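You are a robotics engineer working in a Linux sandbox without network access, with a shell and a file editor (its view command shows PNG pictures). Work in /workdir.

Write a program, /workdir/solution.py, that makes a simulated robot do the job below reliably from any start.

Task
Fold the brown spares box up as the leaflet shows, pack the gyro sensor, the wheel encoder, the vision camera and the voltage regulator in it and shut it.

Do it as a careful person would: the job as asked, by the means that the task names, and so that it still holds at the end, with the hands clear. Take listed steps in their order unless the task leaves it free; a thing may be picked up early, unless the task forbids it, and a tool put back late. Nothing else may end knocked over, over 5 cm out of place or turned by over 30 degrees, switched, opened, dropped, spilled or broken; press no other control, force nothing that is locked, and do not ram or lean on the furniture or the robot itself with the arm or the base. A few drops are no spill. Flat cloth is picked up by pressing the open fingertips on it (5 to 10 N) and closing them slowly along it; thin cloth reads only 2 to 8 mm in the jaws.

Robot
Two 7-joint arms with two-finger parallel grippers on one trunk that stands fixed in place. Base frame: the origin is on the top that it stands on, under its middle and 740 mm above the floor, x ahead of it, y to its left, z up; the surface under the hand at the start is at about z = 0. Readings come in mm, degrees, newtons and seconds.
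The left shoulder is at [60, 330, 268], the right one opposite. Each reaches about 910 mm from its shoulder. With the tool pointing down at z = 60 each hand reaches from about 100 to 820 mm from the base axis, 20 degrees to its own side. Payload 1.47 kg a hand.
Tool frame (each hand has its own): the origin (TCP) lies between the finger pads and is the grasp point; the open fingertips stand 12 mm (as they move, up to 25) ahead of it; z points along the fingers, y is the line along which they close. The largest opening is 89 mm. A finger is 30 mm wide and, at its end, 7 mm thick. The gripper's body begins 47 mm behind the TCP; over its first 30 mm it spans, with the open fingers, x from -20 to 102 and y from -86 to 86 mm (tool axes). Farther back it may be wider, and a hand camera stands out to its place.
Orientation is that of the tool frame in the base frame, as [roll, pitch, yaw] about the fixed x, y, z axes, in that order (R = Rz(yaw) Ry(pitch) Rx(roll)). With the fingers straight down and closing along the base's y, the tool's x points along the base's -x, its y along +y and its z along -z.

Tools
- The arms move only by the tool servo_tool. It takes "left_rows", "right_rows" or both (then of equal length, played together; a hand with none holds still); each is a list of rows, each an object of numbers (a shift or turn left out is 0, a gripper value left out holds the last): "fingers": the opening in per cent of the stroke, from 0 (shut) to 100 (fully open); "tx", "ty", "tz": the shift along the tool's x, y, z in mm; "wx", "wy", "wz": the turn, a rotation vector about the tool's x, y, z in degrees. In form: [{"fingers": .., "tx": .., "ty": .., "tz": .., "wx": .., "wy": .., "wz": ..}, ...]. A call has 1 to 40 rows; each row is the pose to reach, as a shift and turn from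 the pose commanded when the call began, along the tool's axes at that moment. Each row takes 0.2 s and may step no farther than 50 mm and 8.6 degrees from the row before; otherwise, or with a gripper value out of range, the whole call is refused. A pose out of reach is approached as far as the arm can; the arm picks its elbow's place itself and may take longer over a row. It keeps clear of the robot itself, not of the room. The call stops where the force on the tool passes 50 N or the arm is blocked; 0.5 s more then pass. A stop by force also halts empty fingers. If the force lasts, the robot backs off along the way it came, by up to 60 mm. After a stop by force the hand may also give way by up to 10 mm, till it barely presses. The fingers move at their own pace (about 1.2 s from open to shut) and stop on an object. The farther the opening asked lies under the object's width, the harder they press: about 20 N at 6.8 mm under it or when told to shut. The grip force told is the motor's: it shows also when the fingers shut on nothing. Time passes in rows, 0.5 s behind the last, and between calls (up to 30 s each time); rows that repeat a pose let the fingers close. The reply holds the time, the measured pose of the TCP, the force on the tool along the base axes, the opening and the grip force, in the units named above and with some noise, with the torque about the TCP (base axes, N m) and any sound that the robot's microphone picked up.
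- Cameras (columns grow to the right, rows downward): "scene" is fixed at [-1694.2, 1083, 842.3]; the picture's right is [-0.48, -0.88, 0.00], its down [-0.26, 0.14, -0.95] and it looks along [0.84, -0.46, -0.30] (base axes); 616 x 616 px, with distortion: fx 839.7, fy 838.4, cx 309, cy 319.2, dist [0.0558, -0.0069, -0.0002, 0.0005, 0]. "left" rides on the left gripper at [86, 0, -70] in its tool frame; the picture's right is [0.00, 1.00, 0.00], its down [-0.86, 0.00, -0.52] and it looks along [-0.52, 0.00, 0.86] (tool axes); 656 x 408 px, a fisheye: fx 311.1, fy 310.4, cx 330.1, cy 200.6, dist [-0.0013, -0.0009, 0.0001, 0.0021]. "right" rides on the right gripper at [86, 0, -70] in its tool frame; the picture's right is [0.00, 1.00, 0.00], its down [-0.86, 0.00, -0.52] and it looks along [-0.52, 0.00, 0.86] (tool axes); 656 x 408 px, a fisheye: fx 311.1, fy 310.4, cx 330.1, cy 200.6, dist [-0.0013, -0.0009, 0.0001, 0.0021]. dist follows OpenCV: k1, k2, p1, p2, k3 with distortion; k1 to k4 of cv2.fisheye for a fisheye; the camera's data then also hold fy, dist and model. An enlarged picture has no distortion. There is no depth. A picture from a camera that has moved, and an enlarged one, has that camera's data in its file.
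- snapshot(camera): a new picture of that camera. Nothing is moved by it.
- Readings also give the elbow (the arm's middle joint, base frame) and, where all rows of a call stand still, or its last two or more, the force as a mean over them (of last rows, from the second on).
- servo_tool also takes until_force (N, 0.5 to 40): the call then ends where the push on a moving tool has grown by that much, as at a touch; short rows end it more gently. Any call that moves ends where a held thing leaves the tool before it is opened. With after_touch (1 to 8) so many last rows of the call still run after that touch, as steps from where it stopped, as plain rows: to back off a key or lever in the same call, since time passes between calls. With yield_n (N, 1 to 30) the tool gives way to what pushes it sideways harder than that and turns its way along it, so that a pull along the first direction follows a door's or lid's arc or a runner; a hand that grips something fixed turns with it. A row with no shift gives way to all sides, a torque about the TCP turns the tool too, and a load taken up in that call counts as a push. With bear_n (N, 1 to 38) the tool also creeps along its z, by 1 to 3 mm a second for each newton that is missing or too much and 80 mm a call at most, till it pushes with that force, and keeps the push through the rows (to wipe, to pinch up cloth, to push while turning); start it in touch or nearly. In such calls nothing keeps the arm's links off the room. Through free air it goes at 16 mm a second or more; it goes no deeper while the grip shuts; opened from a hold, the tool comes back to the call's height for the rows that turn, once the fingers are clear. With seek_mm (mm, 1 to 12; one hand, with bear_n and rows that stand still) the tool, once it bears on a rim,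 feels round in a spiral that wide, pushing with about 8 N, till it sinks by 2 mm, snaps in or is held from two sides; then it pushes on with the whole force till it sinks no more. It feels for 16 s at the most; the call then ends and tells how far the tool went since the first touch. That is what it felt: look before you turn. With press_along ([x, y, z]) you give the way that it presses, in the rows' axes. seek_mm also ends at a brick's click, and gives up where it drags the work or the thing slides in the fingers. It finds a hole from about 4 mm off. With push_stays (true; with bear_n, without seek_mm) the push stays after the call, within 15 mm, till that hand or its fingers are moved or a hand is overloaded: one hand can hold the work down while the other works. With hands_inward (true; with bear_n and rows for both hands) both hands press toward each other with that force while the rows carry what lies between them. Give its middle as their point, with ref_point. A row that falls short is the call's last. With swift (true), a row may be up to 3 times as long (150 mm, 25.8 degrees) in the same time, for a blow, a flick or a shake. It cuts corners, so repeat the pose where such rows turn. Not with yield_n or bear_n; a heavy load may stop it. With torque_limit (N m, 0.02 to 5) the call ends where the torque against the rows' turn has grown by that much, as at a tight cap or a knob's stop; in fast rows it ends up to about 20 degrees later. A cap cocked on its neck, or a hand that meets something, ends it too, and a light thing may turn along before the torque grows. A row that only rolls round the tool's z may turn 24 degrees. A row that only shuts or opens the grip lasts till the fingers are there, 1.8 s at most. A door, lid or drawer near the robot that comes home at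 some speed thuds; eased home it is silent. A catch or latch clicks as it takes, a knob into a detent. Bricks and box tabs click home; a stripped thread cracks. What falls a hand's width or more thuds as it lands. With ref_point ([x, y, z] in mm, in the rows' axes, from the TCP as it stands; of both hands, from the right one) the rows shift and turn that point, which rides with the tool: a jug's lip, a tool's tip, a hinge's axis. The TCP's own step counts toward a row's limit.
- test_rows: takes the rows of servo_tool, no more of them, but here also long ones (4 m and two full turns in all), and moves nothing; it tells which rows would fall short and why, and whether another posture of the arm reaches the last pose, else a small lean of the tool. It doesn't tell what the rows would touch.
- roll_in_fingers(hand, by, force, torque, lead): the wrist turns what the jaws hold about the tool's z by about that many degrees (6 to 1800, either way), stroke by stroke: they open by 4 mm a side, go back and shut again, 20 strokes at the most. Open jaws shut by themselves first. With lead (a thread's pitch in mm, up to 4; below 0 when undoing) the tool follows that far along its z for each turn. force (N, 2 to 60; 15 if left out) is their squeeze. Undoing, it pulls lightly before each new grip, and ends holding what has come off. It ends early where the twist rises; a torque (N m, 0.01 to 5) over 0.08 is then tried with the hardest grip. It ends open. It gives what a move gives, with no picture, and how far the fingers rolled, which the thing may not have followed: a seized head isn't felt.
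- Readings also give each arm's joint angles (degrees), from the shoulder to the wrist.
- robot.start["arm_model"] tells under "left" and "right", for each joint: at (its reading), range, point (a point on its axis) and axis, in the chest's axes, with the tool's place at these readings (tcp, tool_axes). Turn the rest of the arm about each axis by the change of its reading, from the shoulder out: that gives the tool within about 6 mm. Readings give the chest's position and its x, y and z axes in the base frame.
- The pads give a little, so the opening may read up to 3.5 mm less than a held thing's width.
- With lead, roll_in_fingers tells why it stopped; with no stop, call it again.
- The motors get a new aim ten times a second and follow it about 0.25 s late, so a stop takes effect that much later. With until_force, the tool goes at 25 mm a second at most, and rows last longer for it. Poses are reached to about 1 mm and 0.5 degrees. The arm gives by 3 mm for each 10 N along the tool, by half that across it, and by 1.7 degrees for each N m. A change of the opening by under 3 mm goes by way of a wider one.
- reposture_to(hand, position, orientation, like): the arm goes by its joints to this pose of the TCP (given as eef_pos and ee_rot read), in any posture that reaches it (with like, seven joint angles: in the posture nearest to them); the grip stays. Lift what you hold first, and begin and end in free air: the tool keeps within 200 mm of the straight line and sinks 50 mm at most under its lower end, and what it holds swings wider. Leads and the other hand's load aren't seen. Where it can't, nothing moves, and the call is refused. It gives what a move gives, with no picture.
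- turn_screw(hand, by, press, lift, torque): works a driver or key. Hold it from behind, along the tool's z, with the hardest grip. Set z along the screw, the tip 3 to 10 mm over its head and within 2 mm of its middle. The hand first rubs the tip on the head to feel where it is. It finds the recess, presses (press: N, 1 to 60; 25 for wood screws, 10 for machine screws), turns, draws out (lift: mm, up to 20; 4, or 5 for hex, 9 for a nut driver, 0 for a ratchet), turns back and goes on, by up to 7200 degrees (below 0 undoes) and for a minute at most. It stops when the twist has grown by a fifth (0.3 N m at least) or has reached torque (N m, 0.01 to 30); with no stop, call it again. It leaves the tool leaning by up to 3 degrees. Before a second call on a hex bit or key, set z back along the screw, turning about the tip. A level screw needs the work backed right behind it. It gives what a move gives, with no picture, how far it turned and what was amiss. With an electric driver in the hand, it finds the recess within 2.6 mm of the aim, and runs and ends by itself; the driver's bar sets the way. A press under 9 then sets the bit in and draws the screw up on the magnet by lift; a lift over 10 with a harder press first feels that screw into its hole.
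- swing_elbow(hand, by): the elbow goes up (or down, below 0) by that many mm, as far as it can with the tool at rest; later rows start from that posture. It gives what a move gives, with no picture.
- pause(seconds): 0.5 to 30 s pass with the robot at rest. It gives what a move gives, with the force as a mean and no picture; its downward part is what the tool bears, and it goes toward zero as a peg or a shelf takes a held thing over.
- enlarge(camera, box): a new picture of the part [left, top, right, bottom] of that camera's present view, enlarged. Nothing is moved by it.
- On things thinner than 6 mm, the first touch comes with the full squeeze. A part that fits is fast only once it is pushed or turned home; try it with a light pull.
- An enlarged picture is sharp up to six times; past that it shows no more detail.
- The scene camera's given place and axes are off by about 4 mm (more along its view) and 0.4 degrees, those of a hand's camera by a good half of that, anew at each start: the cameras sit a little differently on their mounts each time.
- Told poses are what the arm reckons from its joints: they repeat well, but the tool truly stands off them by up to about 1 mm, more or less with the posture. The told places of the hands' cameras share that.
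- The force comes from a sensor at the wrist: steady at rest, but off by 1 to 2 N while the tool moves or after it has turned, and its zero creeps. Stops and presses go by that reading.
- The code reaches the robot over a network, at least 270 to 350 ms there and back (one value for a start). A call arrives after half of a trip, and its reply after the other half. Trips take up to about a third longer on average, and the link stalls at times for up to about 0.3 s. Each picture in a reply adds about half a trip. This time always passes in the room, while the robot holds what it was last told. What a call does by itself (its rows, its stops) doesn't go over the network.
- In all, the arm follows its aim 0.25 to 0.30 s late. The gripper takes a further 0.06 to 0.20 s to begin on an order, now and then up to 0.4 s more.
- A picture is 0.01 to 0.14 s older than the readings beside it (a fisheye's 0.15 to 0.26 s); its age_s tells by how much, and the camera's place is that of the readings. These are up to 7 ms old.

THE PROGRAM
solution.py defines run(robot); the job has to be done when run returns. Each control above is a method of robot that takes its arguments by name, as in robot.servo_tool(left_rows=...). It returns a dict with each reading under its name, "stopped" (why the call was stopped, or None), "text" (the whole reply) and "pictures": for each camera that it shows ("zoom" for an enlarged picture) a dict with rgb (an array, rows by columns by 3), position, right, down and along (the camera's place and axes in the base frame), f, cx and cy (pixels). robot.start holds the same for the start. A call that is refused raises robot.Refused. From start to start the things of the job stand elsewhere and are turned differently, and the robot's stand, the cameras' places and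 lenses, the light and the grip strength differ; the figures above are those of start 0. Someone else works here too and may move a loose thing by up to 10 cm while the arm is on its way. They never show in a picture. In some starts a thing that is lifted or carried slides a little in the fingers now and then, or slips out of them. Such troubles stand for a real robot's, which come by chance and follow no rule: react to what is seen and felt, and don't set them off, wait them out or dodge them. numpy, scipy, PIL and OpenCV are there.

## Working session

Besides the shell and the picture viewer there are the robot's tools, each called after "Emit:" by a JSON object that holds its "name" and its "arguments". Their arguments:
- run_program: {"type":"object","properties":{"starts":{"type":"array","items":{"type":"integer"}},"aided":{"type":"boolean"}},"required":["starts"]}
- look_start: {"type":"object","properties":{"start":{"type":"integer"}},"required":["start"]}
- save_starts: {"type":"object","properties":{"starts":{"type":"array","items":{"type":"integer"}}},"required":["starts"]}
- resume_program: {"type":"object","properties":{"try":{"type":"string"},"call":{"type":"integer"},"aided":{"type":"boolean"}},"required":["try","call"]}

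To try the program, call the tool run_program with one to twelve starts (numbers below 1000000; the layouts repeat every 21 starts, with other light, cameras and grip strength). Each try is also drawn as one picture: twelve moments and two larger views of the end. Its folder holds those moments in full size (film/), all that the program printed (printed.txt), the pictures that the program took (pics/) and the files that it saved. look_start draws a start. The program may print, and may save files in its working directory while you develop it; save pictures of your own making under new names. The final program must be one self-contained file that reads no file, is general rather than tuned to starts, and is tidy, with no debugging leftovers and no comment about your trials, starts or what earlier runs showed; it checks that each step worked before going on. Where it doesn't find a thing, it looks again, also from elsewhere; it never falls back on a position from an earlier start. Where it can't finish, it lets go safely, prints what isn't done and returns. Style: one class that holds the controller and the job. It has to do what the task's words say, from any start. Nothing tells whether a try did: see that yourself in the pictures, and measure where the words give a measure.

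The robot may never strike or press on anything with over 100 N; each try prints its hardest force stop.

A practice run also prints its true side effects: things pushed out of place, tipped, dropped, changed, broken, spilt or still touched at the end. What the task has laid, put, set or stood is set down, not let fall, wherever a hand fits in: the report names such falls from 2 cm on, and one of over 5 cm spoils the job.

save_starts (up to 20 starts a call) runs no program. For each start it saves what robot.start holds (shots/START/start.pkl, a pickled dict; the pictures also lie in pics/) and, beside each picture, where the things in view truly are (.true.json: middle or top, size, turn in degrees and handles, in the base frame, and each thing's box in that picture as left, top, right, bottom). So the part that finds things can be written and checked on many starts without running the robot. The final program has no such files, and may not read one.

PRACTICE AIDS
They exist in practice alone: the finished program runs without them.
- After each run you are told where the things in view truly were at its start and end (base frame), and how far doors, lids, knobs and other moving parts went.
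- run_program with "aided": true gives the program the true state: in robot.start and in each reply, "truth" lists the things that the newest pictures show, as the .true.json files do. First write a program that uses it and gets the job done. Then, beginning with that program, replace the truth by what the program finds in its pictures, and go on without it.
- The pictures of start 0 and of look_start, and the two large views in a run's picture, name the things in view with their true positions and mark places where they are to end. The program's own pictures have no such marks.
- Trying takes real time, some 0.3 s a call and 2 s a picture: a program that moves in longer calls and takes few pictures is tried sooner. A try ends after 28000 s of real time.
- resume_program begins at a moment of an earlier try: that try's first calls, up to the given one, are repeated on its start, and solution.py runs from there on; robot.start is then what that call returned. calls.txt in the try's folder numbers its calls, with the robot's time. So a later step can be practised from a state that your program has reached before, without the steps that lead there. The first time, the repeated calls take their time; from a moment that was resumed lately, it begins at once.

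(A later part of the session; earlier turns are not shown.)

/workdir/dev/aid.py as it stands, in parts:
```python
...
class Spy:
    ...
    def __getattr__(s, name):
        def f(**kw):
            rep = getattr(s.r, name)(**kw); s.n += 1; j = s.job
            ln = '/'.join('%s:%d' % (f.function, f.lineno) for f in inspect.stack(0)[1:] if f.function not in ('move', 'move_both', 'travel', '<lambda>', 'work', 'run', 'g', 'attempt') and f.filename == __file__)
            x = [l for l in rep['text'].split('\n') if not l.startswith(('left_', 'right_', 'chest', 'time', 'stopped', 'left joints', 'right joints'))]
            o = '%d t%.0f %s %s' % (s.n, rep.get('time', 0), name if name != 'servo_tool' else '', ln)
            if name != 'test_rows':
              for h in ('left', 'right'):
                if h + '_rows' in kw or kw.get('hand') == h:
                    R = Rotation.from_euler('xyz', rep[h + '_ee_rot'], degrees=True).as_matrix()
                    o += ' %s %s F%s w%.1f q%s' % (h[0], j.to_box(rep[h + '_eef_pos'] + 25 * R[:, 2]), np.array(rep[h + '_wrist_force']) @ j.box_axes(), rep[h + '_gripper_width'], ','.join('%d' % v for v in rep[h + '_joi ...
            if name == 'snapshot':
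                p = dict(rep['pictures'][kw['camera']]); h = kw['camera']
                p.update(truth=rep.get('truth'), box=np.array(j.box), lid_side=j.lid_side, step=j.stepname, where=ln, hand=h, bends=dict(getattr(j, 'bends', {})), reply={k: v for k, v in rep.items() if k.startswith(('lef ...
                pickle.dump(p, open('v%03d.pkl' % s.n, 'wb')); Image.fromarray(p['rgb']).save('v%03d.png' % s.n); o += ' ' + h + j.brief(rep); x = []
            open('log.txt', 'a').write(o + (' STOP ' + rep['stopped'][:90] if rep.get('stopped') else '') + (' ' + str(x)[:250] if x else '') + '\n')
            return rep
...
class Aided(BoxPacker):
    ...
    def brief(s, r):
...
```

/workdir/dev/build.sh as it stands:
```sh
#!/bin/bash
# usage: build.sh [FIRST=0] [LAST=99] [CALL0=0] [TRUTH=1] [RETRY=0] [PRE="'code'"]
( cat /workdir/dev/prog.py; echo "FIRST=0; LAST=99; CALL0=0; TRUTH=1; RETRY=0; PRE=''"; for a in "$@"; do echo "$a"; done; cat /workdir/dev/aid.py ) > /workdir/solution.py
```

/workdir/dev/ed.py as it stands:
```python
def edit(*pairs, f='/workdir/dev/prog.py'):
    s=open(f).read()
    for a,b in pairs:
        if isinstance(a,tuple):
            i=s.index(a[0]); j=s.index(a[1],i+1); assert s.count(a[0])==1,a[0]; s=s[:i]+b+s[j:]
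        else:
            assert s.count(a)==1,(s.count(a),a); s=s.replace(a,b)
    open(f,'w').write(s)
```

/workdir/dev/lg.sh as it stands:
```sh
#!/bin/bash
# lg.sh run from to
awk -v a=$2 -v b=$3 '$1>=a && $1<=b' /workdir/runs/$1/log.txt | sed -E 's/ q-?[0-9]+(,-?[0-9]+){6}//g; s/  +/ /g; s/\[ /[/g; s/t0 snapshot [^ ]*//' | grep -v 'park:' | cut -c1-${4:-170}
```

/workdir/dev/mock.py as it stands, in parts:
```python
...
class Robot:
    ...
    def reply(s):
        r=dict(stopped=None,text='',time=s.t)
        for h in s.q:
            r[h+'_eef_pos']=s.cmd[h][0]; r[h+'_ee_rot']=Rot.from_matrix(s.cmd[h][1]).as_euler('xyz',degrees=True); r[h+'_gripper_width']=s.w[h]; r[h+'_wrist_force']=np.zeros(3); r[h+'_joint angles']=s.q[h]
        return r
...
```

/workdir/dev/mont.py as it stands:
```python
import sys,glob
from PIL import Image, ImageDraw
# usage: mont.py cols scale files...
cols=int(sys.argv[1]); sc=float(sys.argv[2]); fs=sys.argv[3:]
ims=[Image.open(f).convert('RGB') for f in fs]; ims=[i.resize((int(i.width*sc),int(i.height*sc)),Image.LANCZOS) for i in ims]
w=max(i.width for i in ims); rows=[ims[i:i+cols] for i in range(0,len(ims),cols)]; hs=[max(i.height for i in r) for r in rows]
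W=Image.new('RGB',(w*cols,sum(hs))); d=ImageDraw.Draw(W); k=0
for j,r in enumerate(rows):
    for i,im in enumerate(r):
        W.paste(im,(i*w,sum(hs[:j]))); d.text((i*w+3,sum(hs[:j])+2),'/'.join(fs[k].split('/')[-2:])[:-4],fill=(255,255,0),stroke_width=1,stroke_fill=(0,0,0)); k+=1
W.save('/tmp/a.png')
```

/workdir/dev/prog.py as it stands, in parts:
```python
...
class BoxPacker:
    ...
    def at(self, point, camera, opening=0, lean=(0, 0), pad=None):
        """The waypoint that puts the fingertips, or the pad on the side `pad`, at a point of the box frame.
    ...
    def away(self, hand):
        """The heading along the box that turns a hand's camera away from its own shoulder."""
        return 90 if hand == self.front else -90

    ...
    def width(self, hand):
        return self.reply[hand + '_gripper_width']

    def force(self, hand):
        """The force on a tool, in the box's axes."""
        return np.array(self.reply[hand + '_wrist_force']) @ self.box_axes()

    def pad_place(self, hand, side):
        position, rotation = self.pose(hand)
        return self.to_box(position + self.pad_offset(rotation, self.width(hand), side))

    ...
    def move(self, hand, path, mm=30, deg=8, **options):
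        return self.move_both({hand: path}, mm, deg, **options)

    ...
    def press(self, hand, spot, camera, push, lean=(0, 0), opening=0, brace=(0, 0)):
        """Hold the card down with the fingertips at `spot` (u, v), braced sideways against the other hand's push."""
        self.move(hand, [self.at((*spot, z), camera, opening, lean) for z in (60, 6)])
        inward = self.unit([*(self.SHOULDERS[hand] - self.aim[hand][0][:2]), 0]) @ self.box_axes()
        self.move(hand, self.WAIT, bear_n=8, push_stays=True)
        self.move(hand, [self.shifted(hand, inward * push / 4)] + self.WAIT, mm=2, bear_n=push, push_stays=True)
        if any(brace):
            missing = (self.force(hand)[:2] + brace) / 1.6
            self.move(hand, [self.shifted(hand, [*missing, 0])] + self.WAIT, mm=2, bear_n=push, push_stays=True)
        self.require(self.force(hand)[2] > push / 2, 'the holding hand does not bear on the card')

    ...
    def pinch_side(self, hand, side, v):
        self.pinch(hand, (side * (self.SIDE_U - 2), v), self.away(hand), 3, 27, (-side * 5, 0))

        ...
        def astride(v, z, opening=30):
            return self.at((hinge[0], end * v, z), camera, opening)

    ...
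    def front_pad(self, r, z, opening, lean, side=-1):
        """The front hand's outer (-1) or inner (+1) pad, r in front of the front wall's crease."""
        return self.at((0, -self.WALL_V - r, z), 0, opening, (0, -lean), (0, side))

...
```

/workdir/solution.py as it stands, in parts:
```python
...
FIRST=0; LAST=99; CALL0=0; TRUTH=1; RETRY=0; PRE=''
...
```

Emit:
{"name": "run_program", "arguments": {"starts": [16,8,9], "aided": true}}

```text
start 16: the program ran to its end; ended at 256 s after 107 calls; force stops 1, the hardest at 53 N; side effects: spares box front is still touched; spares box lid is still touched; spares box right back ear is still touched; spares box left front ear is still touched; picture: runs/057_start16/film.png
truly, at the start (base frame, mm): brown spares box middle [165.0, -144.0, 2.0], turned -167.0 degrees; gyro sensor middle [47.0, 162.0, 17.0], turned -100.0 degrees; brown spares box inside top [165.0, -146.0, 3.0], turned -167.0 degrees; wheel encoder middle [119.0, 192.0, 17.0], turned -93.0 degrees; vision camera middle [191.0, 162.0, 18.0], turned -86.0 degrees; voltage regulator middle [263.0, 198.0, 17.0], turned -79.0 degrees; leaflet middle [527.0, -124.0, 133.0], turned -82.0 degrees; brown spares box left front ear middle [253.0, -13.0, 2.0], turned to -0.0 degrees (shut 90.0, open 0.0); brown spares box left side middle [277.0, -118.0, 2.0], turned to 0.0 degrees (shut 90.0, open 0.0); brown spares box left back ear middle [301.0, -220.0, 2.0], turned to 0.0 degrees (shut 90.0, open 0.0); brown spares box front wall middle [141.0, -41.0, 2.0], turned to -0.0 degrees (shut 90.0, open 0.0); brown spares box wall top middle [135.0, -15.0, 2.0], turned to -0.0 degrees (shut 90.0, open 0.0); brown spares box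 inner wall middle [129.0, 11.0, 2.0], turned to 0.0 degrees (shut 90.0, open 0.0); spares board middle [155.0, 180.0, 5.0], turned -90.0 degrees
truly, at the end (base frame, mm): brown spares box middle [192.0, -189.0, 2.0], turned -176.0 degrees; brown spares box inside top [192.0, -191.0, 4.0], turned -176.0 degrees; vision camera middle [191.0, 162.0, 18.0], turned -86.0 degrees; voltage regulator middle [263.0, 198.0, 17.0], turned -79.0 degrees; brown spares box left front ear middle [259.0, -82.0, 24.0], turned to 34.7 degrees (shut 90.0, open 0.0); brown spares box left back ear middle [294.0, -287.0, 27.0], turned to -12.6 degrees (shut 90.0, open 0.0); brown spares box left lid wing middle [310.0, -391.0, 2.0], turned to 0.5 degrees (shut 90.0, open 0.0); brown spares box front wall middle [185.0, -84.0, 2.0], turned to 0.6 degrees (shut 90.0, open 0.0); brown spares box wall top middle [183.0, -58.0, 2.0], turned to 0.6 degrees (shut 90.0, open 0.0); brown spares box back wall middle [198.0, -294.0, 2.0], turned to -2.8 degrees (shut 90.0, open 0.0); brown spares box inner wall middle [182.0, -31.0, 2.0], turned to 0.0 degrees (shut 90.0, open 0.0); brown spares box lid middle [205.0, -394.0, 2.0], turned to 2.2 degrees (shut 90.0, open 0.0); brown spares box left side middle [282.0, -183.0, 26.0], turned to 92.5 degrees (shut 90.0, open 0.0); brown spares box right front ear middle [101.0, -88.0, 24.0], turned to 11.5 degrees (shut 90.0, open 0.0); brown spares box right back ear middle [128.0, -290.0, 25.0], turned to 47.5 degrees (shut 90.0, open 0.0); brown spares box lid flap middle [211.0, -490.0, 2.0], turned to 0.8 degrees (shut 90.0, open 0.0)
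truly, parts that move: brown spares box left front ear turns from 90 (shut) to 0 (open) degrees: -0 at the start, -30.1 to 37 on the way, 34.7 at the end; brown spares box left side turns from 90 (shut) to 0 (open) degrees: 0 at the start, 0 to 147.4 on the way, 92.5 at the end; brown spares box left back ear turns from 90 (shut) to 0 (open) degrees: 0 at the start, -30.1 to 0.3 on the way, -12.6 at the end; brown spares box front wall turns from 90 (shut) to 0 (open) degrees: -0 at the start, -0.1 to 0.6 on the way, 0.6 at the end; brown spares box wall top turns from 90 (shut) to 0 (open) degrees: -0 at the start, -0 to 0.6 on the way, 0.6 at the end; brown spares box inner wall turns from 90 (shut) to 0 (open) degrees: 0 at the start, 0 to 0 on the way, 0 at the end; brown spares box left lid wing turns from 90 (shut) to 0 (open) degrees: 0 at the start, 0 to 0.5 on the way, 0.5 at the end; brown spares box back wall turns from 90 (shut) to 0 (open) degrees: -0 at the start, -2.8 to 0.2 on the way, -2.8 at the end
0 find the blank: call 5 t8 box [ 165. -144.    2.] y-167 t0 
1 e blank into reach: call 17 t31 box [ 142. -156.    2.] y-169 t0 
2 ld the far side up: call 44 t101 box [ 143. -154.    2.] y-169 t0 LBE=-13 LS=87 LFE=-13
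3 move the box: call 51 t117 box [ 201. -128.    2.] y180 t0 
4 d the near side up: call 78 t184 box [ 197. -129.    2.] y180 t0 RBE=-15 RS=86
5  near front ear in: call 95 t227 box [ 250. -209.    2.] y177 t0 RBE=2 RS=84 RFE=-15
  !! fold the far front ear in: stopped in row 23 (left hand): the force on the tool passed its limit at 53 N (the readings are from after the stop); the commanded pose is now the measured one [657, 583, 387, 180, 173, 125]
107  box [ 192. -189.    2.] y-176 t1 {'LBE': -12.7, 'LS': 92.4, 'LFE': 34.7, 'RBE': 47.5, 'RS': 83.9, 'RFE': 11.5, 'BW': -2.8, 'L': 2.1}

start 8: the program ran to its end; ended at 239 s after 110 calls; force stops 1, the hardest at 50 N; side effects: spares box lid is still touched; spares box left back ear is still touched; picture: runs/057_start8/film.png
truly, at the start (base frame, mm): brown spares box middle [173.0, -165.0, 2.0], turned 2.0 degrees; gyro sensor middle [203.0, -462.0, 17.0], turned 80.0 degrees; brown spares box inside top [173.0, -163.0, 3.0], turned 2.0 degrees; wheel encoder middle [131.0, -492.0, 17.0], turned 87.0 degrees; vision camera middle [59.0, -462.0, 18.0], turned 94.0 degrees; voltage regulator middle [-13.0, -498.0, 17.0], turned 101.0 degrees; brown spares box right back ear middle [284.0, -56.0, 2.0], turned to 0.0 degrees (shut 90.0, open 0.0); brown spares box right side middle [288.0, -160.0, 2.0], turned to 0.0 degrees (shut 90.0, open 0.0); brown spares box right lid wing middle [270.0, 47.0, 2.0], turned to 0.0 degrees (shut 90.0, open 0.0); brown spares box right front ear middle [292.0, -268.0, 2.0], turned to -0.0 degrees (shut 90.0, open 0.0); spares board middle [95.0, -480.0, 5.0], turned 90.0 degrees; brown spares box back wall middle [169.0, -59.0, 2.0], turned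 to -0.0 degrees (shut 90.0, open 0.0); brown spares box lid middle [165.0, 40.0, 2.0], turned to 0.0 degrees (shut 90.0, open 0.0); brown spares box front wall middle [177.0, -270.0, 2.0], turned to -0.0 degrees (shut 90.0, open 0.0)
truly, at the end (base frame, mm): brown spares box middle [264.0, 186.0, 2.0], turned 7.0 degrees; gyro sensor middle [203.0, -462.0, 17.0], turned 80.0 degrees; brown spares box inside top [263.0, 188.0, 3.0], turned 7.0 degrees; wheel encoder middle [131.0, -492.0, 17.0], turned 87.0 degrees; vision camera middle [59.0, -462.0, 18.0], turned 94.0 degrees; voltage regulator middle [-13.0, -498.0, 17.0], turned 101.0 degrees; brown spares box left front ear middle [188.0, 68.0, 25.0], turned to 2.1 degrees (shut 90.0, open 0.0); brown spares box back wall middle [250.0, 291.0, 2.0], turned to -0.0 degrees (shut 90.0, open 0.0); brown spares box right back ear middle [348.0, 302.0, 25.0], turned to -12.1 degrees (shut 90.0, open 0.0); brown spares box lid middle [237.0, 390.0, 2.0], turned to 0.0 degrees (shut 90.0, open 0.0); brown spares box left side middle [173.0, 174.0, 25.0], turned to 89.7 degrees (shut 90.0, open 0.0); brown spares box right lid wing middle [341.0, 407.0, 2.0], turned to 0.4 degrees (shut 90.0, open 0.0); brown spares box front wall middle [277.0, 82.0, 2.0], turned to 0.0 degrees (shut 90.0, open 0.0); brown spares box wall top middle [281.0, 55.0, 2.0], turned to -0.1 degrees (shut 90.0, open 0.0); brown spares box inner wall middle [284.0, 29.0, 2.0], turned to 0.2 degrees (shut 90.0, open 0.0); brown spares box right side middle [356.0, 198.0, 25.0], turned to 85.7 degrees (shut 90.0, open 0.0)
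truly, parts that move: brown spares box right back ear turns from 90 (shut) to 0 (open) degrees: 0 at the start, -27.9 to 0.6 on the way, -12.1 at the end; brown spares box right side turns from 90 (shut) to 0 (open) degrees: 0 at the start, 0 to 146.9 on the way, 85.7 at the end; brown spares box right lid wing turns from 90 (shut) to 0 (open) degrees: 0 at the start, 0 to 0.4 on the way, 0.4 at the end; brown spares box right front ear turns from 90 (shut) to 0 (open) degrees: -0 at the start, -27.9 to 0.3 on the way, -12.1 at the end; brown spares box back wall turns from 90 (shut) to 0 (open) degrees: -0 at the start, -5.7 to 0.2 on the way, -0 at the end; brown spares box lid turns from 90 (shut) to 0 (open) degrees: 0 at the start, -0.7 to 4.5 on the way, 0 at the end; brown spares box front wall turns from 90 (shut) to 0 (open) degrees: -0 at the start, -0 to 1.8 on the way, 0 at the end; brown spares box wall top turns from 90 (shut) to 0 (open) degrees: -0 at the start, -0.1 to 0.6 on the way, -0.1 at the end
0 find the blank: call 5 t7 box [ 173. -165.    2.] y2 t0 
1 e blank into reach: call 37 t66 box [146. 171.   2.] y2 t0 
2 ld the far side up: call 64 t133 box [146. 168.   2.] y2 t0 RBE=-12 RS=85 RFE=-12
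3 move the box: call 71 t148 box [200. 128.   2.] y0 t0 
4 d the near side up: call 98 t213 box [196. 129.   2.] y0 t0 LBE=-13 LS=86
  !! fold the near front ear in: stopped in row 21 (left hand): the force on the tool passed its limit at 50 N (the readings are from after the stop); the commanded pose is now the measured one [657, 582, 387, 180, 173, 125]
110  box [264. 186.   2.] y7 t0 {'RBE': -12.2, 'RS': 85.2, 'RFE': -12.2, 'LBE': -13.3, 'LS': 90.6, 'LFE': 2.1}

start 9: the program ran to its end; ended at 286 s after 126 calls; force stops 1, the hardest at 52 N; side effects: spares box lid is still touched; spares box right back ear is still touched; spares box left front ear is still touched; picture: runs/057_start9/film.png
truly, at the start (base frame, mm): brown spares box middle [41.0, -158.0, 2.0], turned 177.0 degrees; gyro sensor middle [-3.0, 162.0, 17.0], turned -100.0 degrees; wheel encoder middle [69.0, 193.0, 17.0], turned -93.0 degrees; vision camera middle [141.0, 162.0, 18.0], turned -86.0 degrees; voltage regulator middle [213.0, 198.0, 17.0], turned -79.0 degrees; leaflet middle [438.0, -204.0, 133.0], turned -86.0 degrees
truly, at the end (base frame, mm): brown spares box middle [187.0, -186.0, 2.0], turned -175.0 degrees; gyro sensor middle [-3.0, 162.0, 17.0], turned -100.0 degrees; brown spares box inside top [187.0, -188.0, 4.0], turned -175.0 degrees; wheel encoder middle [69.0, 193.0, 17.0], turned -93.0 degrees; vision camera middle [141.0, 162.0, 18.0], turned -86.0 degrees; brown spares box left front ear middle [255.0, -76.0, 24.0], turned to 29.0 degrees (shut 90.0, open 0.0); brown spares box left back ear middle [291.0, -282.0, 27.0], turned to -12.2 degrees (shut 90.0, open 0.0); brown spares box left lid wing middle [308.0,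 -385.0, 2.0], turned to 0.2 degrees (shut 90.0, open 0.0); brown spares box front wall middle [179.0, -81.0, 2.0], turned to 0.5 degrees (shut 90.0, open 0.0); brown spares box wall top middle [177.0, -54.0, 2.0], turned to 0.5 degrees (shut 90.0, open 0.0); brown spares box inner wall middle [175.0, -28.0, 2.0], turned to 0.0 degrees (shut 90.0, open 0.0); brown spares box lid middle [203.0, -391.0, 2.0], turned to 1.6 degrees (shut 90.0, open 0.0); brown spares box back wall middle [195.0, -291.0, 2.0], turned to -2.1 degrees (shut 90.0, open 0.0); brown spares box left side middle [277.0, -179.0, 26.0], turned to 92.3 degrees (shut 90.0, open 0.0); brown spares box right front ear middle [95.0, -86.0, 24.0], turned to 11.2 degrees (shut 90.0, open 0.0); brown spares box right back ear middle [125.0, -286.0, 25.0], turned to 50.3 degrees (shut 90.0, open 0.0)
truly, parts that move: brown spares box left back ear turns from 90 (shut) to 0 (open) degrees: 0 at the start, -29.3 to 0.4 on the way, -12.2 at the end; brown spares box left side turns from 90 (shut) to 0 (open) degrees: 0 at the start, 0 to 147.3 on the way, 92.3 at the end; brown spares box left lid wing turns from 90 (shut) to 0 (open) degrees: 0 at the start, 0 to 0.5 on the way, 0.2 at the end; brown spares box left front ear turns from 90 (shut) to 0 (open) degrees: -0 at the start, -29.4 to 31.8 on the way, 29 at the end; brown spares box back wall turns from 90 (shut) to 0 (open) degrees: -0 at the start, -2.1 to 1.3 on the way, -2.1 at the end; brown spares box lid turns from 90 (shut) to 0 (open) degrees: 0 at the start, 0 to 1.6 on the way, 1.6 at the end; brown spares box front wall turns from 90 (shut) to 0 (open) degrees: -0 at the start, -0 to 0.5 on the way, 0.5 at the end; brown spares box lid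 flap turns from 90 (shut) to 0 (open) degrees: 0 at the start, 0 to 0.8 on the way, 0.8 at the end
0 find the blank: call 5 t8 box [  41. -158.    2.] y177 t0 
1 e blank into reach: call 36 t64 box [ 142. -161.    2.] y179 t0 
2 ld the far side up: call 63 t133 box [ 144. -160.    2.] y179 t0 LBE=-12 LS=86 LFE=-12
3 move the box: call 70 t148 box [ 200. -128.    2.] y-180 t0 
4 d the near side up: call 97 t215 box [ 198. -129.    2.] y180 t0 RBE=-13 RS=86
5  near front ear in: call 114 t257 box [ 248. -208.    2.] y177 t0 LFE=-2 RBE=2 RS=84 RFE=11
  !! fold the far front ear in: stopped in row 22 (left hand): the force on the tool passed its limit at 52 N (the readings are from after the stop); the commanded pose is now the measured one [657, 583, 387, 180, 173, 125]
126  box [ 187. -186.    2.] y-175 t0 {'LBE': -12.3, 'LS': 92.3, 'LFE': 29.0, 'RBE': 50.3, 'RS': 83.7, 'RFE': 11.2, 'BW': -1.9, 'L': 1.5}
```

```bash
cd /workdir; dev/lg.sh 057_start16 22 31;  dev/lg.sh 057_start16 56 66; dev/lg.sh 057_start16 79 91; python dev/mont.py 2 1 runs/057_start16/v{080,106}.png
```

```text
22 t44 press:247/fold_side:345 l [-50.9 -38.7 2.7] F[-0.6 -3.1 9.3] w0.0
23 t47 press:248/fold_side:345 l [-50.9 -38.6 2.4] F[-2.8 -0.2 27. ] w0.0
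24 t48 press:251/fold_side:345 l [-50.9 -38.6 2.4] F[-4.1 -0.8 27. ] w0.0
25  right box [142. -157. 2.] y-169 t0
26 t52 lift_edge:317/fold_side:347 r [117. -22.2 1. ] F[7.1 2.2 7.7] w42.0
27 t55 lift_edge:322/fold_side:347 r [109.8 -21.8 23.5] F[10.8 1.7 0.7] w42.8
28 t60 fold_side:351 r [90.9 -21.1 40.6] F[4. 0.9 0.5] w16.8
29 t64 fold_side:354 r [54.7 -21.7 24.6] F[5. 3. 10.6] w16.8
30 t66 fold_side:358 r [98.9 -20.4 40. ] F[-0.4 0.3 -0.1] w16.0
31 t69 fold_side:354 r [52.7 -20.9 23.6] F[5.6 4.7 12.1] w16.8
56 t128 press:247/fold_side:345 r [51.9 6.2 2. ] F[-1.6 4.4 12.1] w0.0
57 t130 press:248/fold_side:345 r [51.9 6.2 1.8] F[0.9 0.1 27.9] w0.0
58 t132 press:251/fold_side:345 r [51.8 6.2 1.8] F[5.2 2.3 26.9] w0.0
59  left box [201. -128. 2.] y180 t0
60 t136 lift_edge:317/fold_side:347 l [-117.8 -1.5 1.2] F[-9.9 -2.9 12.5] w42.4
61 t139 lift_edge:322/fold_side:347 l [-113. -2.9 19.8] F[-11.7 0.9 0.1] w42.4
62 t145 fold_side:351 l [-92.3 -2.5 39.9] F[-4.1 -0.3 1.2] w16.4
63 t148 fold_side:354 l [-53.7 -2.2 24.8] F[-5.8 -4.2 12.2] w16.4
64 t150 fold_side:358 l [-99.5 -2.9 39.5] F[-0.1 -0.1 -0.1] w15.5
65 t154 fold_side:354 l [-52.9 -2.9 23.6] F[-5.8 -4.4 12. ] w16.4
66 t155 fold_side:358 l [-99.9 -3.5 39.8] F[-0.1 -0.1 0. ] w15.5
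79 t189 pinch:256/pinch_side:263/fold_ear:383 l [-90.8 -44.9 85.2] F[0.1 -0.1 0.6] w31.6
80  left box [197. -129. 2.] y180 t0 RFE=-15
81 t194 pinch:259/pinch_side:263/fold_ear:383 l [-89.1 -45. 27.3] F[0.3 0.2 0.1] w2.8
82 t196 slide_box:274/fold_ear:384 l [-88.8 -45.1 26.9] F[0.4 -0.2 0.3] w3.2
83 t199 fold_ear:385 r [75. 164.8 84.7] F[-0.7 0.5 -0.3] w0.0
84 t201 press:245/fold_ear:386 r [74.8 164.3 5.6] F[-0.3 0.9 -0.3] w0.0
85 t202 press:247/fold_ear:386 r [75.4 164.4 2.2] F[-4.7 0.7 11.4] w0.0
86 t204 press:248/fold_ear:386 r [75.4 164.4 2.1] F[-0.2 -1.5 16.7] w0.0
87 t211 fold_ear:387 l [-52.1 -48.1 4.3] F[-5.5 -9.3 0.2] w23.7
88 t213 fold_ear:389 l [-30.7 -71.6 8.1] F[-0.4 -0.3 0.5] w22.0 STOP stopped in row 5 (left hand): the held thing left the tool; the commanded pose is now the 
89 t214 fold_ear:389 l [-47. -106.3 7.7] F[0.2 0.2 0.4] w22.0
90 t216 rise:190/fold_ear:390 l [-46.9 -106.4 75. ] F[0. -0.1 0.1] w22.0
```

View /tmp/a.png

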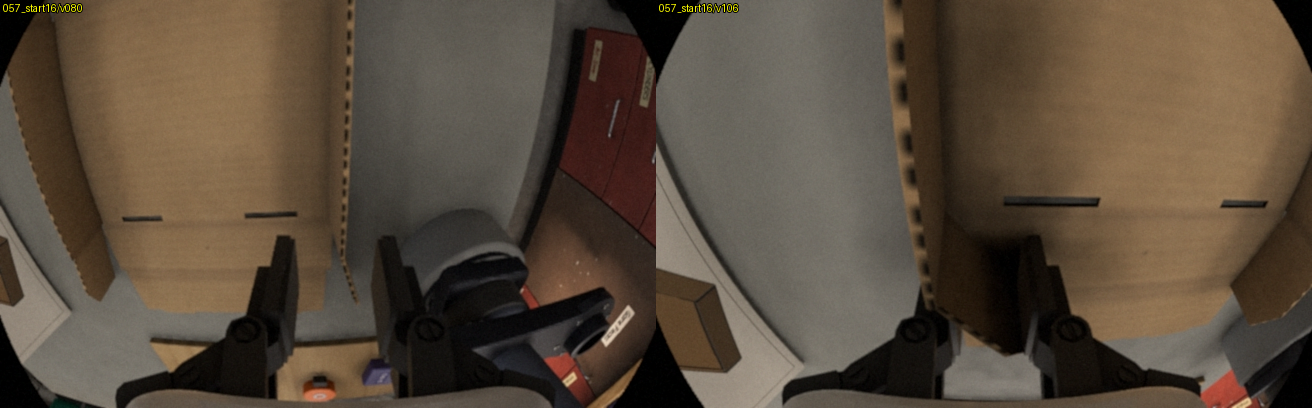

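```bash
cd /workdir/dev; python - <<'EOF'
from ed import edit
edit(
("41 if end > 0 else 47","39 if end > 0 else 45"),
("(-1, 1): (218, -10)","(-1, 1): (220, -5)"),
("(-1, -1): (209, -168)","(-1, -1): (212, -178)"),
(("            centre = np.interp(angle","\n        self.pinch_side(hand, side, end * 45)"),'''            lever = radius - np.interp(angle, [0, 70], [26, 0])
            point = hinge + lever * along + self.HALF_CARD * normal - corner
            return self.at((*point, 7), camera, np.interp(angle, [80, 110], [28, 22]), out * 1.5, out)
'''),
("self.away(hand), (side, 0),","self.away(hand), np.array([side, 0]),"),
("astride(92, 7)]","astride(100, 7)]"),
("np.linspace(10, 157, 12)] + self.WAIT, mm=12)","np.linspace(12, 162, 16)] + self.WAIT, mm=12)"),
("np.linspace(157, 70, 6)], mm=20)","np.linspace(162, 70, 6)], mm=20)"),
("side * r, 35, z)","side * r, 55, z)"),
)
EOF
M=1 python mock.py 16; ./build.sh FIRST=5 CALL0=78
```

```text
16 near back ear in: mast -7 r@[128, -50, 27] L387
16 near back ear in: own 0 r@[149, -119, 8] L387
16 near back ear in: q4 -2 r@[149, -119, 8] L387
16 se the back wall: q4 0 r@[253, -265, 83] L478
16 shut the lid: own 0 l@[250, 91, 84] L549
16 shut the lid: q4 -2 l@[250, 91, 84] L549
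16 shut the lid: leaf -1 r@[260, -117, 8] L547 s1
```

Emit:
{"name": "resume_program", "arguments": {"try": "057_start16", "call": 78, "aided": true}}

```text
start 16: the program ran to its end; ended at 468 s after 113 calls; force stops 0; side effects: spares box is still touched; spares box front is still touched; spares box inner is still touched; picture: runs/058_start16/film.png
truly, at the start (base frame, mm): brown spares box middle [165.0, -144.0, 2.0], turned -167.0 degrees; gyro sensor middle [47.0, 162.0, 17.0], turned -100.0 degrees; brown spares box inside top [165.0, -146.0, 3.0], turned -167.0 degrees; wheel encoder middle [119.0, 192.0, 17.0], turned -93.0 degrees; vision camera middle [191.0, 162.0, 18.0], turned -86.0 degrees; voltage regulator middle [263.0, 198.0, 17.0], turned -79.0 degrees; leaflet middle [527.0, -124.0, 133.0], turned -82.0 degrees; brown spares box left front ear middle [253.0, -13.0, 2.0], turned to -0.0 degrees (shut 90.0, open 0.0); brown spares box left side middle [277.0, -118.0, 2.0], turned to 0.0 degrees (shut 90.0, open 0.0); brown spares box left back ear middle [301.0, -220.0, 2.0], turned to 0.0 degrees (shut 90.0, open 0.0); brown spares box front wall middle [141.0, -41.0, 2.0], turned to -0.0 degrees (shut 90.0, open 0.0); brown spares box wall top middle [135.0, -15.0, 2.0], turned to -0.0 degrees (shut 90.0, open 0.0); brown spares box inner wall middle [129.0, 11.0, 2.0], turned to 0.0 degrees (shut 90.0, open 0.0); spares board middle [155.0, 180.0, 5.0], turned -90.0 degrees
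truly, at the end (base frame, mm): brown spares box middle [203.0, -121.0, 2.0], turned -180.0 degrees; gyro sensor middle [47.0, 162.0, 17.0], turned -100.0 degrees; brown spares box inside top [203.0, -123.0, 3.0], turned -180.0 degrees; wheel encoder middle [119.0, 192.0, 17.0], turned -93.0 degrees; vision camera middle [191.0, 162.0, 18.0], turned -86.0 degrees; voltage regulator middle [263.0, 198.0, 17.0], turned -79.0 degrees; brown spares box inner wall middle [203.0, -51.0, 27.0], turned to 83.4 degrees (shut 90.0, open 0.0); brown spares box wall top middle [203.0, -42.0, 49.0], turned to 82.3 degrees (shut 90.0, open 0.0); brown spares box front wall middle [202.0, -39.0, 25.0], turned to 88.6 degrees (shut 90.0, open 0.0); brown spares box left back ear middle [268.0, -199.0, 25.0], turned to 90.3 degrees (shut 90.0, open 0.0); brown spares box left front ear middle [265.0, -43.0, 25.0], turned to 89.5 degrees (shut 90.0, open 0.0); brown spares box left side middle [295.0, -121.0, 25.0], turned to 89.2 degrees (shut 90.0, open 0.0); brown spares box back wall middle [203.0, -226.0, 2.0], turned to 0.3 degrees (shut 90.0, open 0.0); brown spares box right back ear middle [138.0, -200.0, 25.0], turned to 89.7 degrees (shut 90.0, open 0.0); brown spares box right side middle [111.0, -122.0, 25.0], turned to 89.1 degrees (shut 90.0, open 0.0); brown spares box lid middle [203.0, -326.0, 2.0], turned to -0.3 degrees (shut 90.0, open 0.0)
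truly, parts that move: brown spares box left front ear turns from 90 (shut) to 0 (open) degrees: -0 at the start, -30.1 to 163.3 on the way, 89.5 at the end; brown spares box left side turns from 90 (shut) to 0 (open) degrees: 0 at the start, 0 to 147.4 on the way, 89.2 at the end; brown spares box left back ear turns from 90 (shut) to 0 (open) degrees: 0 at the start, -30.1 to 168.4 on the way, 90.3 at the end; brown spares box front wall turns from 90 (shut) to 0 (open) degrees: -0 at the start, -0 to 90.6 on the way, 88.6 at the end; brown spares box wall top turns from 90 (shut) to 0 (open) degrees: -0 at the start, -0.1 to 97.9 on the way, 82.3 at the end; brown spares box inner wall turns from 90 (shut) to 0 (open) degrees: 0 at the start, 0 to 83.4 on the way, 83.4 at the end; brown spares box left lid wing turns from 90 (shut) to 0 (open) degrees: 0 at the start, 0 to 0.3 on the way, 0.3 at the end; brown spares box back wall turns from 90 (shut) to 0 (open) degrees: -0 at the start, -1.6 to 0.3 on the way, 0.3 at the end
5  near front ear in: call 95 t226 box [ 223. -172.    2.] y-179 t0 LBE=-13 LS=87 RS=88 LFE=-13 RFE=-15 RBE=6
6 e far front ear in: call 111 t267 box [ 217. -162.    2.] y-178 t0 LS=82 LFE=87 RFE=91
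7 se the front strip: call 128 t308 box [ 215. -161.    2.] y-177 t0 
8 he far back ear in: call 146 t358 box [203. -10.   2.] y180 t0 LBE=90 FW=20 IW=12 WT=11
9 e near back ear in: call 164 t403 box [223.  -5.   2.] y-180 t0 LS=87 RFE=88 RBE=2
  !! fold and lock the front wall: the inner wall did not come home [659, 448, 125]
191  box [ 203. -121.    2.] y-180 t0 {'LBE': 90.4, 'LS': 89.2, 'RS': 89.2, 'LFE': 89.5, 'RFE': 89.5, 'RBE': 89.8, 'FW': 88.6, 'IW': 79.8, 'WT': 84.6}
```

```bash
cd /workdir; dev/lg.sh 058_start16 86 91; dev/lg.sh 058_start16 117 123;  dev/lg.sh 058_start16 154 159; dev/lg.sh 058_start16 179 191; python dev/mont.py 2 1 runs/058_start16/v{190,191}.png
```

```text
86 t203 press:247/fold_ear:386 r [75.3 165.3 2.1] F[-4.2 -0.9 14.6] w0.0
87 t205 press:248/fold_ear:386 r [75.3 165.2 2. ] F[0.1 2. 16. ] w0.0
88 t212 fold_ear:387 l [-53.8 -45.1 8.6] F[0.5 -0.1 0.1] w22.0
89 t214 fold_ear:389 l [-33.4 -110.4 8.1] F[0.2 0. 0. ] w28.0
90 t216 rise:190/fold_ear:390 l [-34.4 -110.2 75.5] F[0. 0. 0.2] w28.0
117 t279 press:248/hold_for_front:411/ease_front_strip:416 r [45.5 -0.4 3.2] F[-3.5 0.8 27.5] w0.0
118 t281 press:251/hold_for_front:411/ease_front_strip:416 r [45.3 -0.8 3.1] F[3.8 9.3 26.2] w0.0
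119  left box [218. -161. 2.] y-178 t0 RBE=4
120 t285 lift_edge:317/ease_front_strip:417 l [1.1 -157.2 0.8] F[-0.6 -13.5 22. ] w44.0
121 t289 lift_edge:322/ease_front_strip:417 l [-0.4 -131.9 44.8] F[-1.8 -6. 4.5] w41.6
122 t298 ease_front_strip:419 l [0.5 -187.6 67.4] F[0.2 0.1 0.5] w30.4
123 t299 ease_front_strip:419 l [0.6 -196. 91.4] F[0.3 0.2 0.8] w30.4
154 t377 press:248/fold_ear:386 l [42.2 -51.5 3.2] F[-0.7 -1.9 17.6] w0.0
155 t384 fold_ear:387 r [-56. 50.3 8.6] F[-0.1 0.5 0. ] w22.0
156 t386 fold_ear:389 r [-39.2 107.6 8. ] F[-0.9 0.7 0.1] w28.0
157 t388 rise:190/fold_ear:390 r [-39.5 108.4 75.3] F[-0.4 0.6 -0.2] w28.0
158 t391 fold_ear:393 r [-85.3 55.1 35.5] F[-0.6 0.6 0. ] w36.0
159 t393 rise:190/fold_ear:394 r [-85.6 54.8 74.8] F[-0.6 0.7 -0.2] w36.0
179 t438 fold_front:435 l [0.3 -192.7 20.1] F[0.2 0.1 0.2] w30.0
180 t443 fold_front:436 l [0.8 -52.6 76.5] F[-0.4 -2. 0.9] w30.4
181 t448 fold_front:437 l [1.2 -170.5 64.9] F[0.2 0. 0. ] w0.0
182 t452 fold_front:440 l [1.9 -49.5 60.6] F[-0.1 -3.1 3.2] w0.0
183 t455 fold_front:442 l [1.8 -73. 55.6] F[-0.1 -1.2 3.5] w50.8
184 t458 fold_front:443 l [2.4 -65.1 29.1] F[0.2 -5.4 8. ] w36.4
185 t460 fold_front:444 l [2.3 -70.9 11.9] F[0.8 -5.4 7.6] w25.6
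186 t462 fold_front:447 l [1.9 -72.8 12.1] F[2.2 -1.4 0.8] w22.8
187 t464 fold_front:447 l [1.6 -73.4 12.1] F[1.9 0.7 -0.1] w21.6
188 t465 fold_front:447 l [1.3 -74.7 12.6] F[1.1 4.1 -0.7] w20.0
189  box [203. -121. 2.] y-180 t0 IW=78 WT=86 FW=89 LFE=90 LS=89 RFE=90 RS=89
190  box [203. -121. 2.] y-180 t0
191  box [203. -121. 2.] y-180 t0 IW=80 WT=85
```

View /tmp/a.png

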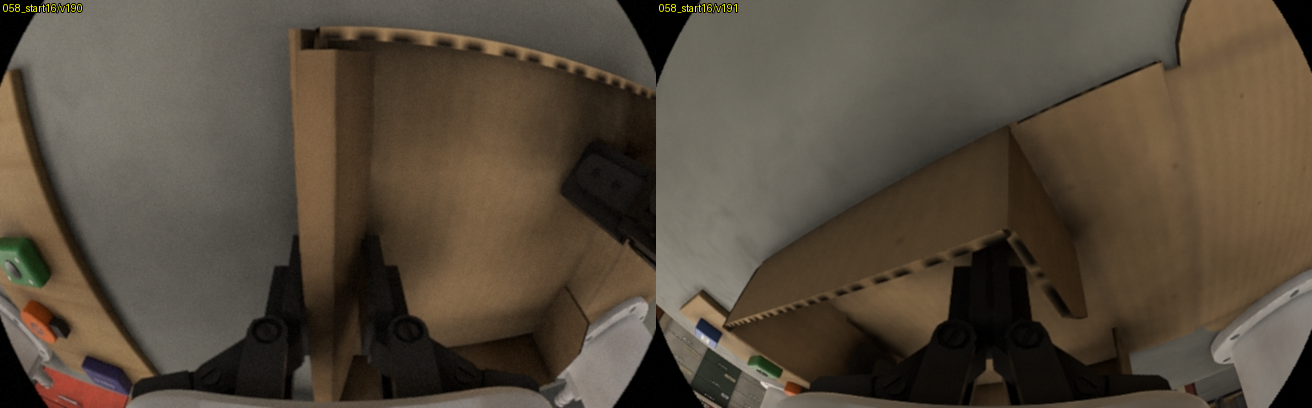

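```bash
cd /workdir/dev; sed -i "s/w%.1f q%s'/w%.1f g%.0f q%s'/; s/rep\[h + '_gripper_width'\], ','/rep[h + '_gripper_width'], rep[h + '_grip_force'], ','/" aid.py; sed -i 's|+ brace) / 1.6|+ brace) / 2.2|' prog.py
cat > exp.sh <<'EOF'
#!/bin/bash
# exp.sh CALL0 < body of test(s)
/workdir/dev/build.sh FIRST=1 CALL0=$1; ( echo "def test(s):"; echo "    def T(c='left'): print(s.robot.n, s.brief(s.robot.snapshot(camera=c)))"; sed 's/^/    /'; echo "BoxPacker.steps=lambda s:[('s',None),('t',lambda:test(s))]" ) >> /workdir/solution.py
EOF
chmod +x exp.sh; ./exp.sh 185 <<'EOF'
h='left'; s.box=np.array([204,-122,0.]); s.aim[h]=s.front_pad(-22,8,23.5,0,1)[:2]
def go(v,z,op,lean=0):
    s.move(h,[s.at((0,v,z),0,op,(0,-lean))]+s.WAIT,mm=2,deg=2); print(v,z,op,lean,s.force(h),s.width(h),s.reply[h+'_grip_force'],s.pad_place(h,(0,1)))
go(-71,4,23.5); T()
go(-73.5,6,13); T()
go(-75.5,6,6,3); T()
go(-77.5,6,3,5); T()
go(-77.5,6,3,0); T()
go(-77.5,6,1,0); T()
EOF
```

```text
(no output)
```

Emit:
{"name": "resume_program", "arguments": {"try": "058_start16", "call": 185, "aided": true}}

```text
start 16: the program ran to its end; ended at 479 s after 14 calls; force stops 0; side effects: spares box is still touched; spares box front is still touched; spares box inner is still touched; picture: runs/059_start16/film.png
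truly, at the start (base frame, mm): brown spares box middle [165.0, -144.0, 2.0], turned -167.0 degrees; gyro sensor middle [47.0, 162.0, 17.0], turned -100.0 degrees; brown spares box inside top [165.0, -146.0, 3.0], turned -167.0 degrees; wheel encoder middle [119.0, 192.0, 17.0], turned -93.0 degrees; vision camera middle [191.0, 162.0, 18.0], turned -86.0 degrees; voltage regulator middle [263.0, 198.0, 17.0], turned -79.0 degrees; leaflet middle [527.0, -124.0, 133.0], turned -82.0 degrees; brown spares box left front ear middle [253.0, -13.0, 2.0], turned to -0.0 degrees (shut 90.0, open 0.0); brown spares box left side middle [277.0, -118.0, 2.0], turned to 0.0 degrees (shut 90.0, open 0.0); brown spares box left back ear middle [301.0, -220.0, 2.0], turned to 0.0 degrees (shut 90.0, open 0.0); brown spares box front wall middle [141.0, -41.0, 2.0], turned to -0.0 degrees (shut 90.0, open 0.0); brown spares box wall top middle [135.0, -15.0, 2.0], turned to -0.0 degrees (shut 90.0, open 0.0); brown spares box inner wall middle [129.0, 11.0, 2.0], turned to 0.0 degrees (shut 90.0, open 0.0); spares board middle [155.0, 180.0, 5.0], turned -90.0 degrees
truly, at the end (base frame, mm): brown spares box middle [203.0, -122.0, 1.0], turned -180.0 degrees; gyro sensor middle [47.0, 162.0, 17.0], turned -100.0 degrees; brown spares box inside top [203.0, -124.0, 3.0], turned -180.0 degrees; wheel encoder middle [119.0, 192.0, 17.0], turned -93.0 degrees; vision camera middle [191.0, 162.0, 18.0], turned -86.0 degrees; voltage regulator middle [263.0, 198.0, 17.0], turned -79.0 degrees; brown spares box inner wall middle [203.0, -47.0, 28.0], turned to 109.6 degrees (shut 90.0, open 0.0); brown spares box front wall middle [203.0, -40.0, 25.0], turned to 90.4 degrees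 (shut 90.0, open 0.0); brown spares box wall top middle [203.0, -44.0, 50.0], turned to 70.6 degrees (shut 90.0, open 0.0); brown spares box left back ear middle [269.0, -200.0, 26.0], turned to 90.3 degrees (shut 90.0, open 0.0); brown spares box left front ear middle [266.0, -43.0, 26.0], turned to 89.8 degrees (shut 90.0, open 0.0); brown spares box left side middle [295.0, -122.0, 25.0], turned to 88.4 degrees (shut 90.0, open 0.0); brown spares box back wall middle [203.0, -227.0, 2.0], turned to 0.3 degrees (shut 90.0, open 0.0); brown spares box right back ear middle [138.0, -200.0, 26.0], turned to 89.7 degrees (shut 90.0, open 0.0); brown spares box right side middle [111.0, -122.0, 25.0], turned to 88.5 degrees (shut 90.0, open 0.0); brown spares box lid middle [204.0, -327.0, 2.0], turned to -0.3 degrees (shut 90.0, open 0.0)
truly, parts that move: brown spares box left front ear turns from 90 (shut) to 0 (open) degrees: -0 at the start, -12.7 to 163.3 on the way, 89.8 at the end; brown spares box left side turns from 90 (shut) to 0 (open) degrees: 0 at the start, 0 to 95 on the way, 88.4 at the end; brown spares box left back ear turns from 90 (shut) to 0 (open) degrees: 0 at the start, -12.7 to 168.4 on the way, 90.3 at the end; brown spares box front wall turns from 90 (shut) to 0 (open) degrees: -0 at the start, -0 to 90.6 on the way, 90.4 at the end; brown spares box wall top turns from 90 (shut) to 0 (open) degrees: -0 at the start, -0.1 to 97.9 on the way, 70.6 at the end; brown spares box inner wall turns from 90 (shut) to 0 (open) degrees: 0 at the start, 0 to 109.7 on the way, 109.6 at the end; brown spares box left lid wing turns from 90 (shut) to 0 (open) degrees: 0.1 at the start, 0.1 to 0.3 on the way, 0.3 at the end; brown spares box back wall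 turns from 90 (shut) to 0 (open) degrees: 0 at the start, -1.6 to 0.3 on the way, 0.3 at the end
-71 4 23.5 0 [-0.4 -5.8 11.9] 26.7 7.2 [  2.2 -56.1   7.7]
187  box [ 203. -122.    1.] y-180 t0
-73.5 6 13 0 [ 0.6 -3.9  6.5] 23.7 20.2 [  2.  -59.2   7.8]
189  box [ 203. -122.    1.] y-180 t0
-75.5 6 6 3 [ 0.8 -4.   8.5] 18.8 22.3 [  2.2 -64.1   8.7]
191  box [ 203. -122.    1.] y-180 t0
-77.5 6 3 5 [ 0.1 -2.8  7.7] 15.3 19.4 [  1.9 -67.5   8.6]
193  box [ 203. -122.    1.] y-180 t0
-77.5 6 3 0 [-0.4 -4.6  6.3] 14.8 18.4 [  2.  -68.3   7.7]
195  box [ 203. -122.    1.] y-180 t0
-77.5 6 1 0 [-0.6 -5.4  7. ] 14.0 16.0 [  2.  -69.1   7.6]
197  box [ 203. -122.    1.] y-180 t0
1 t: call 199 t478 box [ 203. -122.    1.] y-180 t0 IW=110 WT=70 FW=90 LBE=90 LFE=90 LS=88 RFE=90 RBE=90 RS=89
```

```bash
cd /workdir/dev; ./exp.sh 185 <<'EOF'
h='left'; s.box=np.array([204,-122,0.]); s.aim[h]=s.front_pad(-22,8,23.5,0,1)[:2]
def go(v,z,op,lean=0):
    s.move(h,[s.at((0,v,z),0,op,(0,-lean))]+s.WAIT,mm=2,deg=2); print(v,z,op,lean,s.force(h),s.width(h),s.reply[h+'_grip_force'],s.pad_place(h,(0,1)),re.findall('.*(?:sound|click).*',s.reply['text']),end=' ')
go(-71,8,23.5); T('scene')
go(-73.5,11,13,4); T('scene')
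go(-76,13,6,8); T('scene')
go(-78,14,4,8); T('scene')
go(-78,15,4,2); T('scene')
go(-78,15,3,0); T('scene')
go(-78,12,0,0); T('scene')
go(-78,12,30,0); T('scene')
s.move(h,[s.at((0,-78,70),0,30),s.at((0,-75,70),0,0)]+s.WAIT+[s.at((0,-75,56),0,0)]); go(-75,44,0); T('scene'); go(-75,56,0); T('scene')
EOF
```

```text
(no output)
```

Emit:
{"name": "resume_program", "arguments": {"try": "058_start16", "call": 185, "aided": true}}

```text
start 16: the program ran to its end; ended at 496 s after 23 calls; force stops 0; side effects: spares box is still touched; picture: runs/060_start16/film.png
truly, at the start (base frame, mm): brown spares box middle [165.0, -144.0, 2.0], turned -167.0 degrees; gyro sensor middle [47.0, 162.0, 17.0], turned -100.0 degrees; brown spares box inside top [165.0, -146.0, 3.0], turned -167.0 degrees; wheel encoder middle [119.0, 192.0, 17.0], turned -93.0 degrees; vision camera middle [191.0, 162.0, 18.0], turned -86.0 degrees; voltage regulator middle [263.0, 198.0, 17.0], turned -79.0 degrees; leaflet middle [527.0, -124.0, 133.0], turned -82.0 degrees; brown spares box left front ear middle [253.0, -13.0, 2.0], turned to -0.0 degrees (shut 90.0, open 0.0); brown spares box left side middle [277.0, -118.0, 2.0], turned to 0.0 degrees (shut 90.0, open 0.0); brown spares box left back ear middle [301.0, -220.0, 2.0], turned to 0.0 degrees (shut 90.0, open 0.0); brown spares box front wall middle [141.0, -41.0, 2.0], turned to -0.0 degrees (shut 90.0, open 0.0); brown spares box wall top middle [135.0, -15.0, 2.0], turned to -0.0 degrees (shut 90.0, open 0.0); brown spares box inner wall middle [129.0, 11.0, 2.0], turned to 0.0 degrees (shut 90.0, open 0.0); spares board middle [155.0, 180.0, 5.0], turned -90.0 degrees
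truly, at the end (base frame, mm): brown spares box middle [202.0, -121.0, 2.0], turned -179.0 degrees; gyro sensor middle [47.0, 162.0, 17.0], turned -100.0 degrees; brown spares box inside top [202.0, -123.0, 3.0], turned -179.0 degrees; wheel encoder middle [119.0, 192.0, 17.0], turned -93.0 degrees; vision camera middle [191.0, 162.0, 18.0], turned -86.0 degrees; voltage regulator middle [263.0, 198.0, 17.0], turned -79.0 degrees; brown spares box wall top middle [201.0, -43.0, 49.0], turned to 81.4 degrees (shut 90.0, open 0.0); brown spares box left back ear middle [268.0, -199.0, 25.0], turned to 90.2 degrees (shut 90.0, open 0.0); brown spares box inner wall middle [201.0, -47.0, 26.0], turned to 97.6 degrees (shut 90.0, open 0.0); brown spares box front wall middle [201.0, -40.0, 25.0], turned to 89.4 degrees (shut 90.0, open 0.0); brown spares box left side middle [294.0, -121.0, 25.0], turned to 88.8 degrees (shut 90.0, open 0.0); brown spares box back wall middle [203.0, -227.0, 2.0], turned to 0.3 degrees (shut 90.0, open 0.0); brown spares box left front ear middle [264.0, -42.0, 26.0], turned to 89.6 degrees (shut 90.0, open 0.0); brown spares box right back ear middle [137.0, -200.0, 25.0], turned to 89.6 degrees (shut 90.0, open 0.0); brown spares box right side middle [110.0, -122.0, 25.0], turned to 88.8 degrees (shut 90.0, open 0.0); brown spares box lid middle [204.0, -327.0, 2.0], turned to -0.3 degrees (shut 90.0, open 0.0)
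truly, parts that move: brown spares box left front ear turns from 90 (shut) to 0 (open) degrees: -0 at the start, -0 to 91.8 on the way, 89.6 at the end; brown spares box left side turns from 90 (shut) to 0 (open) degrees: 0 at the start, 0 to 90.3 on the way, 88.8 at the end; brown spares box left back ear turns from 90 (shut) to 0 (open) degrees: 0 at the start, 0 to 90.3 on the way, 90.2 at the end; brown spares box front wall turns from 90 (shut) to 0 (open) degrees: -0 at the start, -0 to 90.6 on the way, 89.4 at the end; brown spares box wall top turns from 90 (shut) to 0 (open) degrees: -0 at the start, -0 to 97.9 on the way, 81.4 at the end; brown spares box inner wall turns from 90 (shut) to 0 (open) degrees: 0 at the start, 0 to 108.7 on the way, 97.6 at the end; brown spares box right front ear turns from 90 (shut) to 0 (open) degrees: 91.9 at the start, 91.9 to 91.9 on the way, 91.9 at the end; brown spares box back wall turns from 90 (shut) to 0 (open) degrees: 0.3 at the start, 0.3 to 0.6 on the way, 0.3 at the end
-71 8 23.5 0 [ 0.5 -4.6  8.2] 25.6 5.5 [  2.1 -57.2  10.1] [] 187  box [ 203. -122.    1.] y-180 t0
-73.5 11 13 4 [ 2.3 -1.4  2.9] 22.0 21.5 [  2.  -60.9  11.6] [] 189  box [ 203. -122.    1.] y-180 t0
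-76 13 6 8 [ 1.3  0.5 -3.1] 17.2 18.6 [  1.1 -65.7  12.4] [] 191  box [ 203. -122.    2.] y-180 t0
-78 14 4 8 [ 1.4  3.  -4.6] 16.4 15.6 [  0.9 -66.9  13.1] [] 193  box [ 202. -121.    2.] y-180 t0
-78 15 4 2 [ 1.   0.6 -4.3] 15.5 14.1 [  1.1 -68.3  12.9] [] 195  box [ 203. -121.    2.] y-180 t0
-78 15 3 0 [ 1.3 -3.9 -1.3] 9.2 14.0 [  0.5 -74.1  12.8] [] 197  box [ 202. -121.    2.] y-180 t0
-78 12 0 0 [ 0.4 -6.   4.4] 9.2 23.1 [  0.3 -74.   12.8] [] 199  box [ 202. -121.    1.] y-179 t0
-78 12 30 0 [ 0.3 -0.2  0. ] 30.4 0.0 [  0.4 -63.3  12.9] [] 201  box [ 202. -121.    2.] y-179 t0
-75 44 0 0 [-2.5 -3.9 13.5] 0.0 16.7 [  0.5 -71.7  48.7] ['heard: click, click'] 204  box [ 202. -121.    1.] y-179 t0
-75 56 0 0 [ 0.1 -0.5  0.4] 0.0 17.0 [  0.8 -73.8  56.1] [] 206  box [ 202. -121.    2.] y-179 t0
1 t: call 208 t494 box [ 202. -121.    2.] y-179 t0 IW=98 WT=81 FW=90 LBE=90 LFE=90 LS=88 RBE=90 RS=88
```

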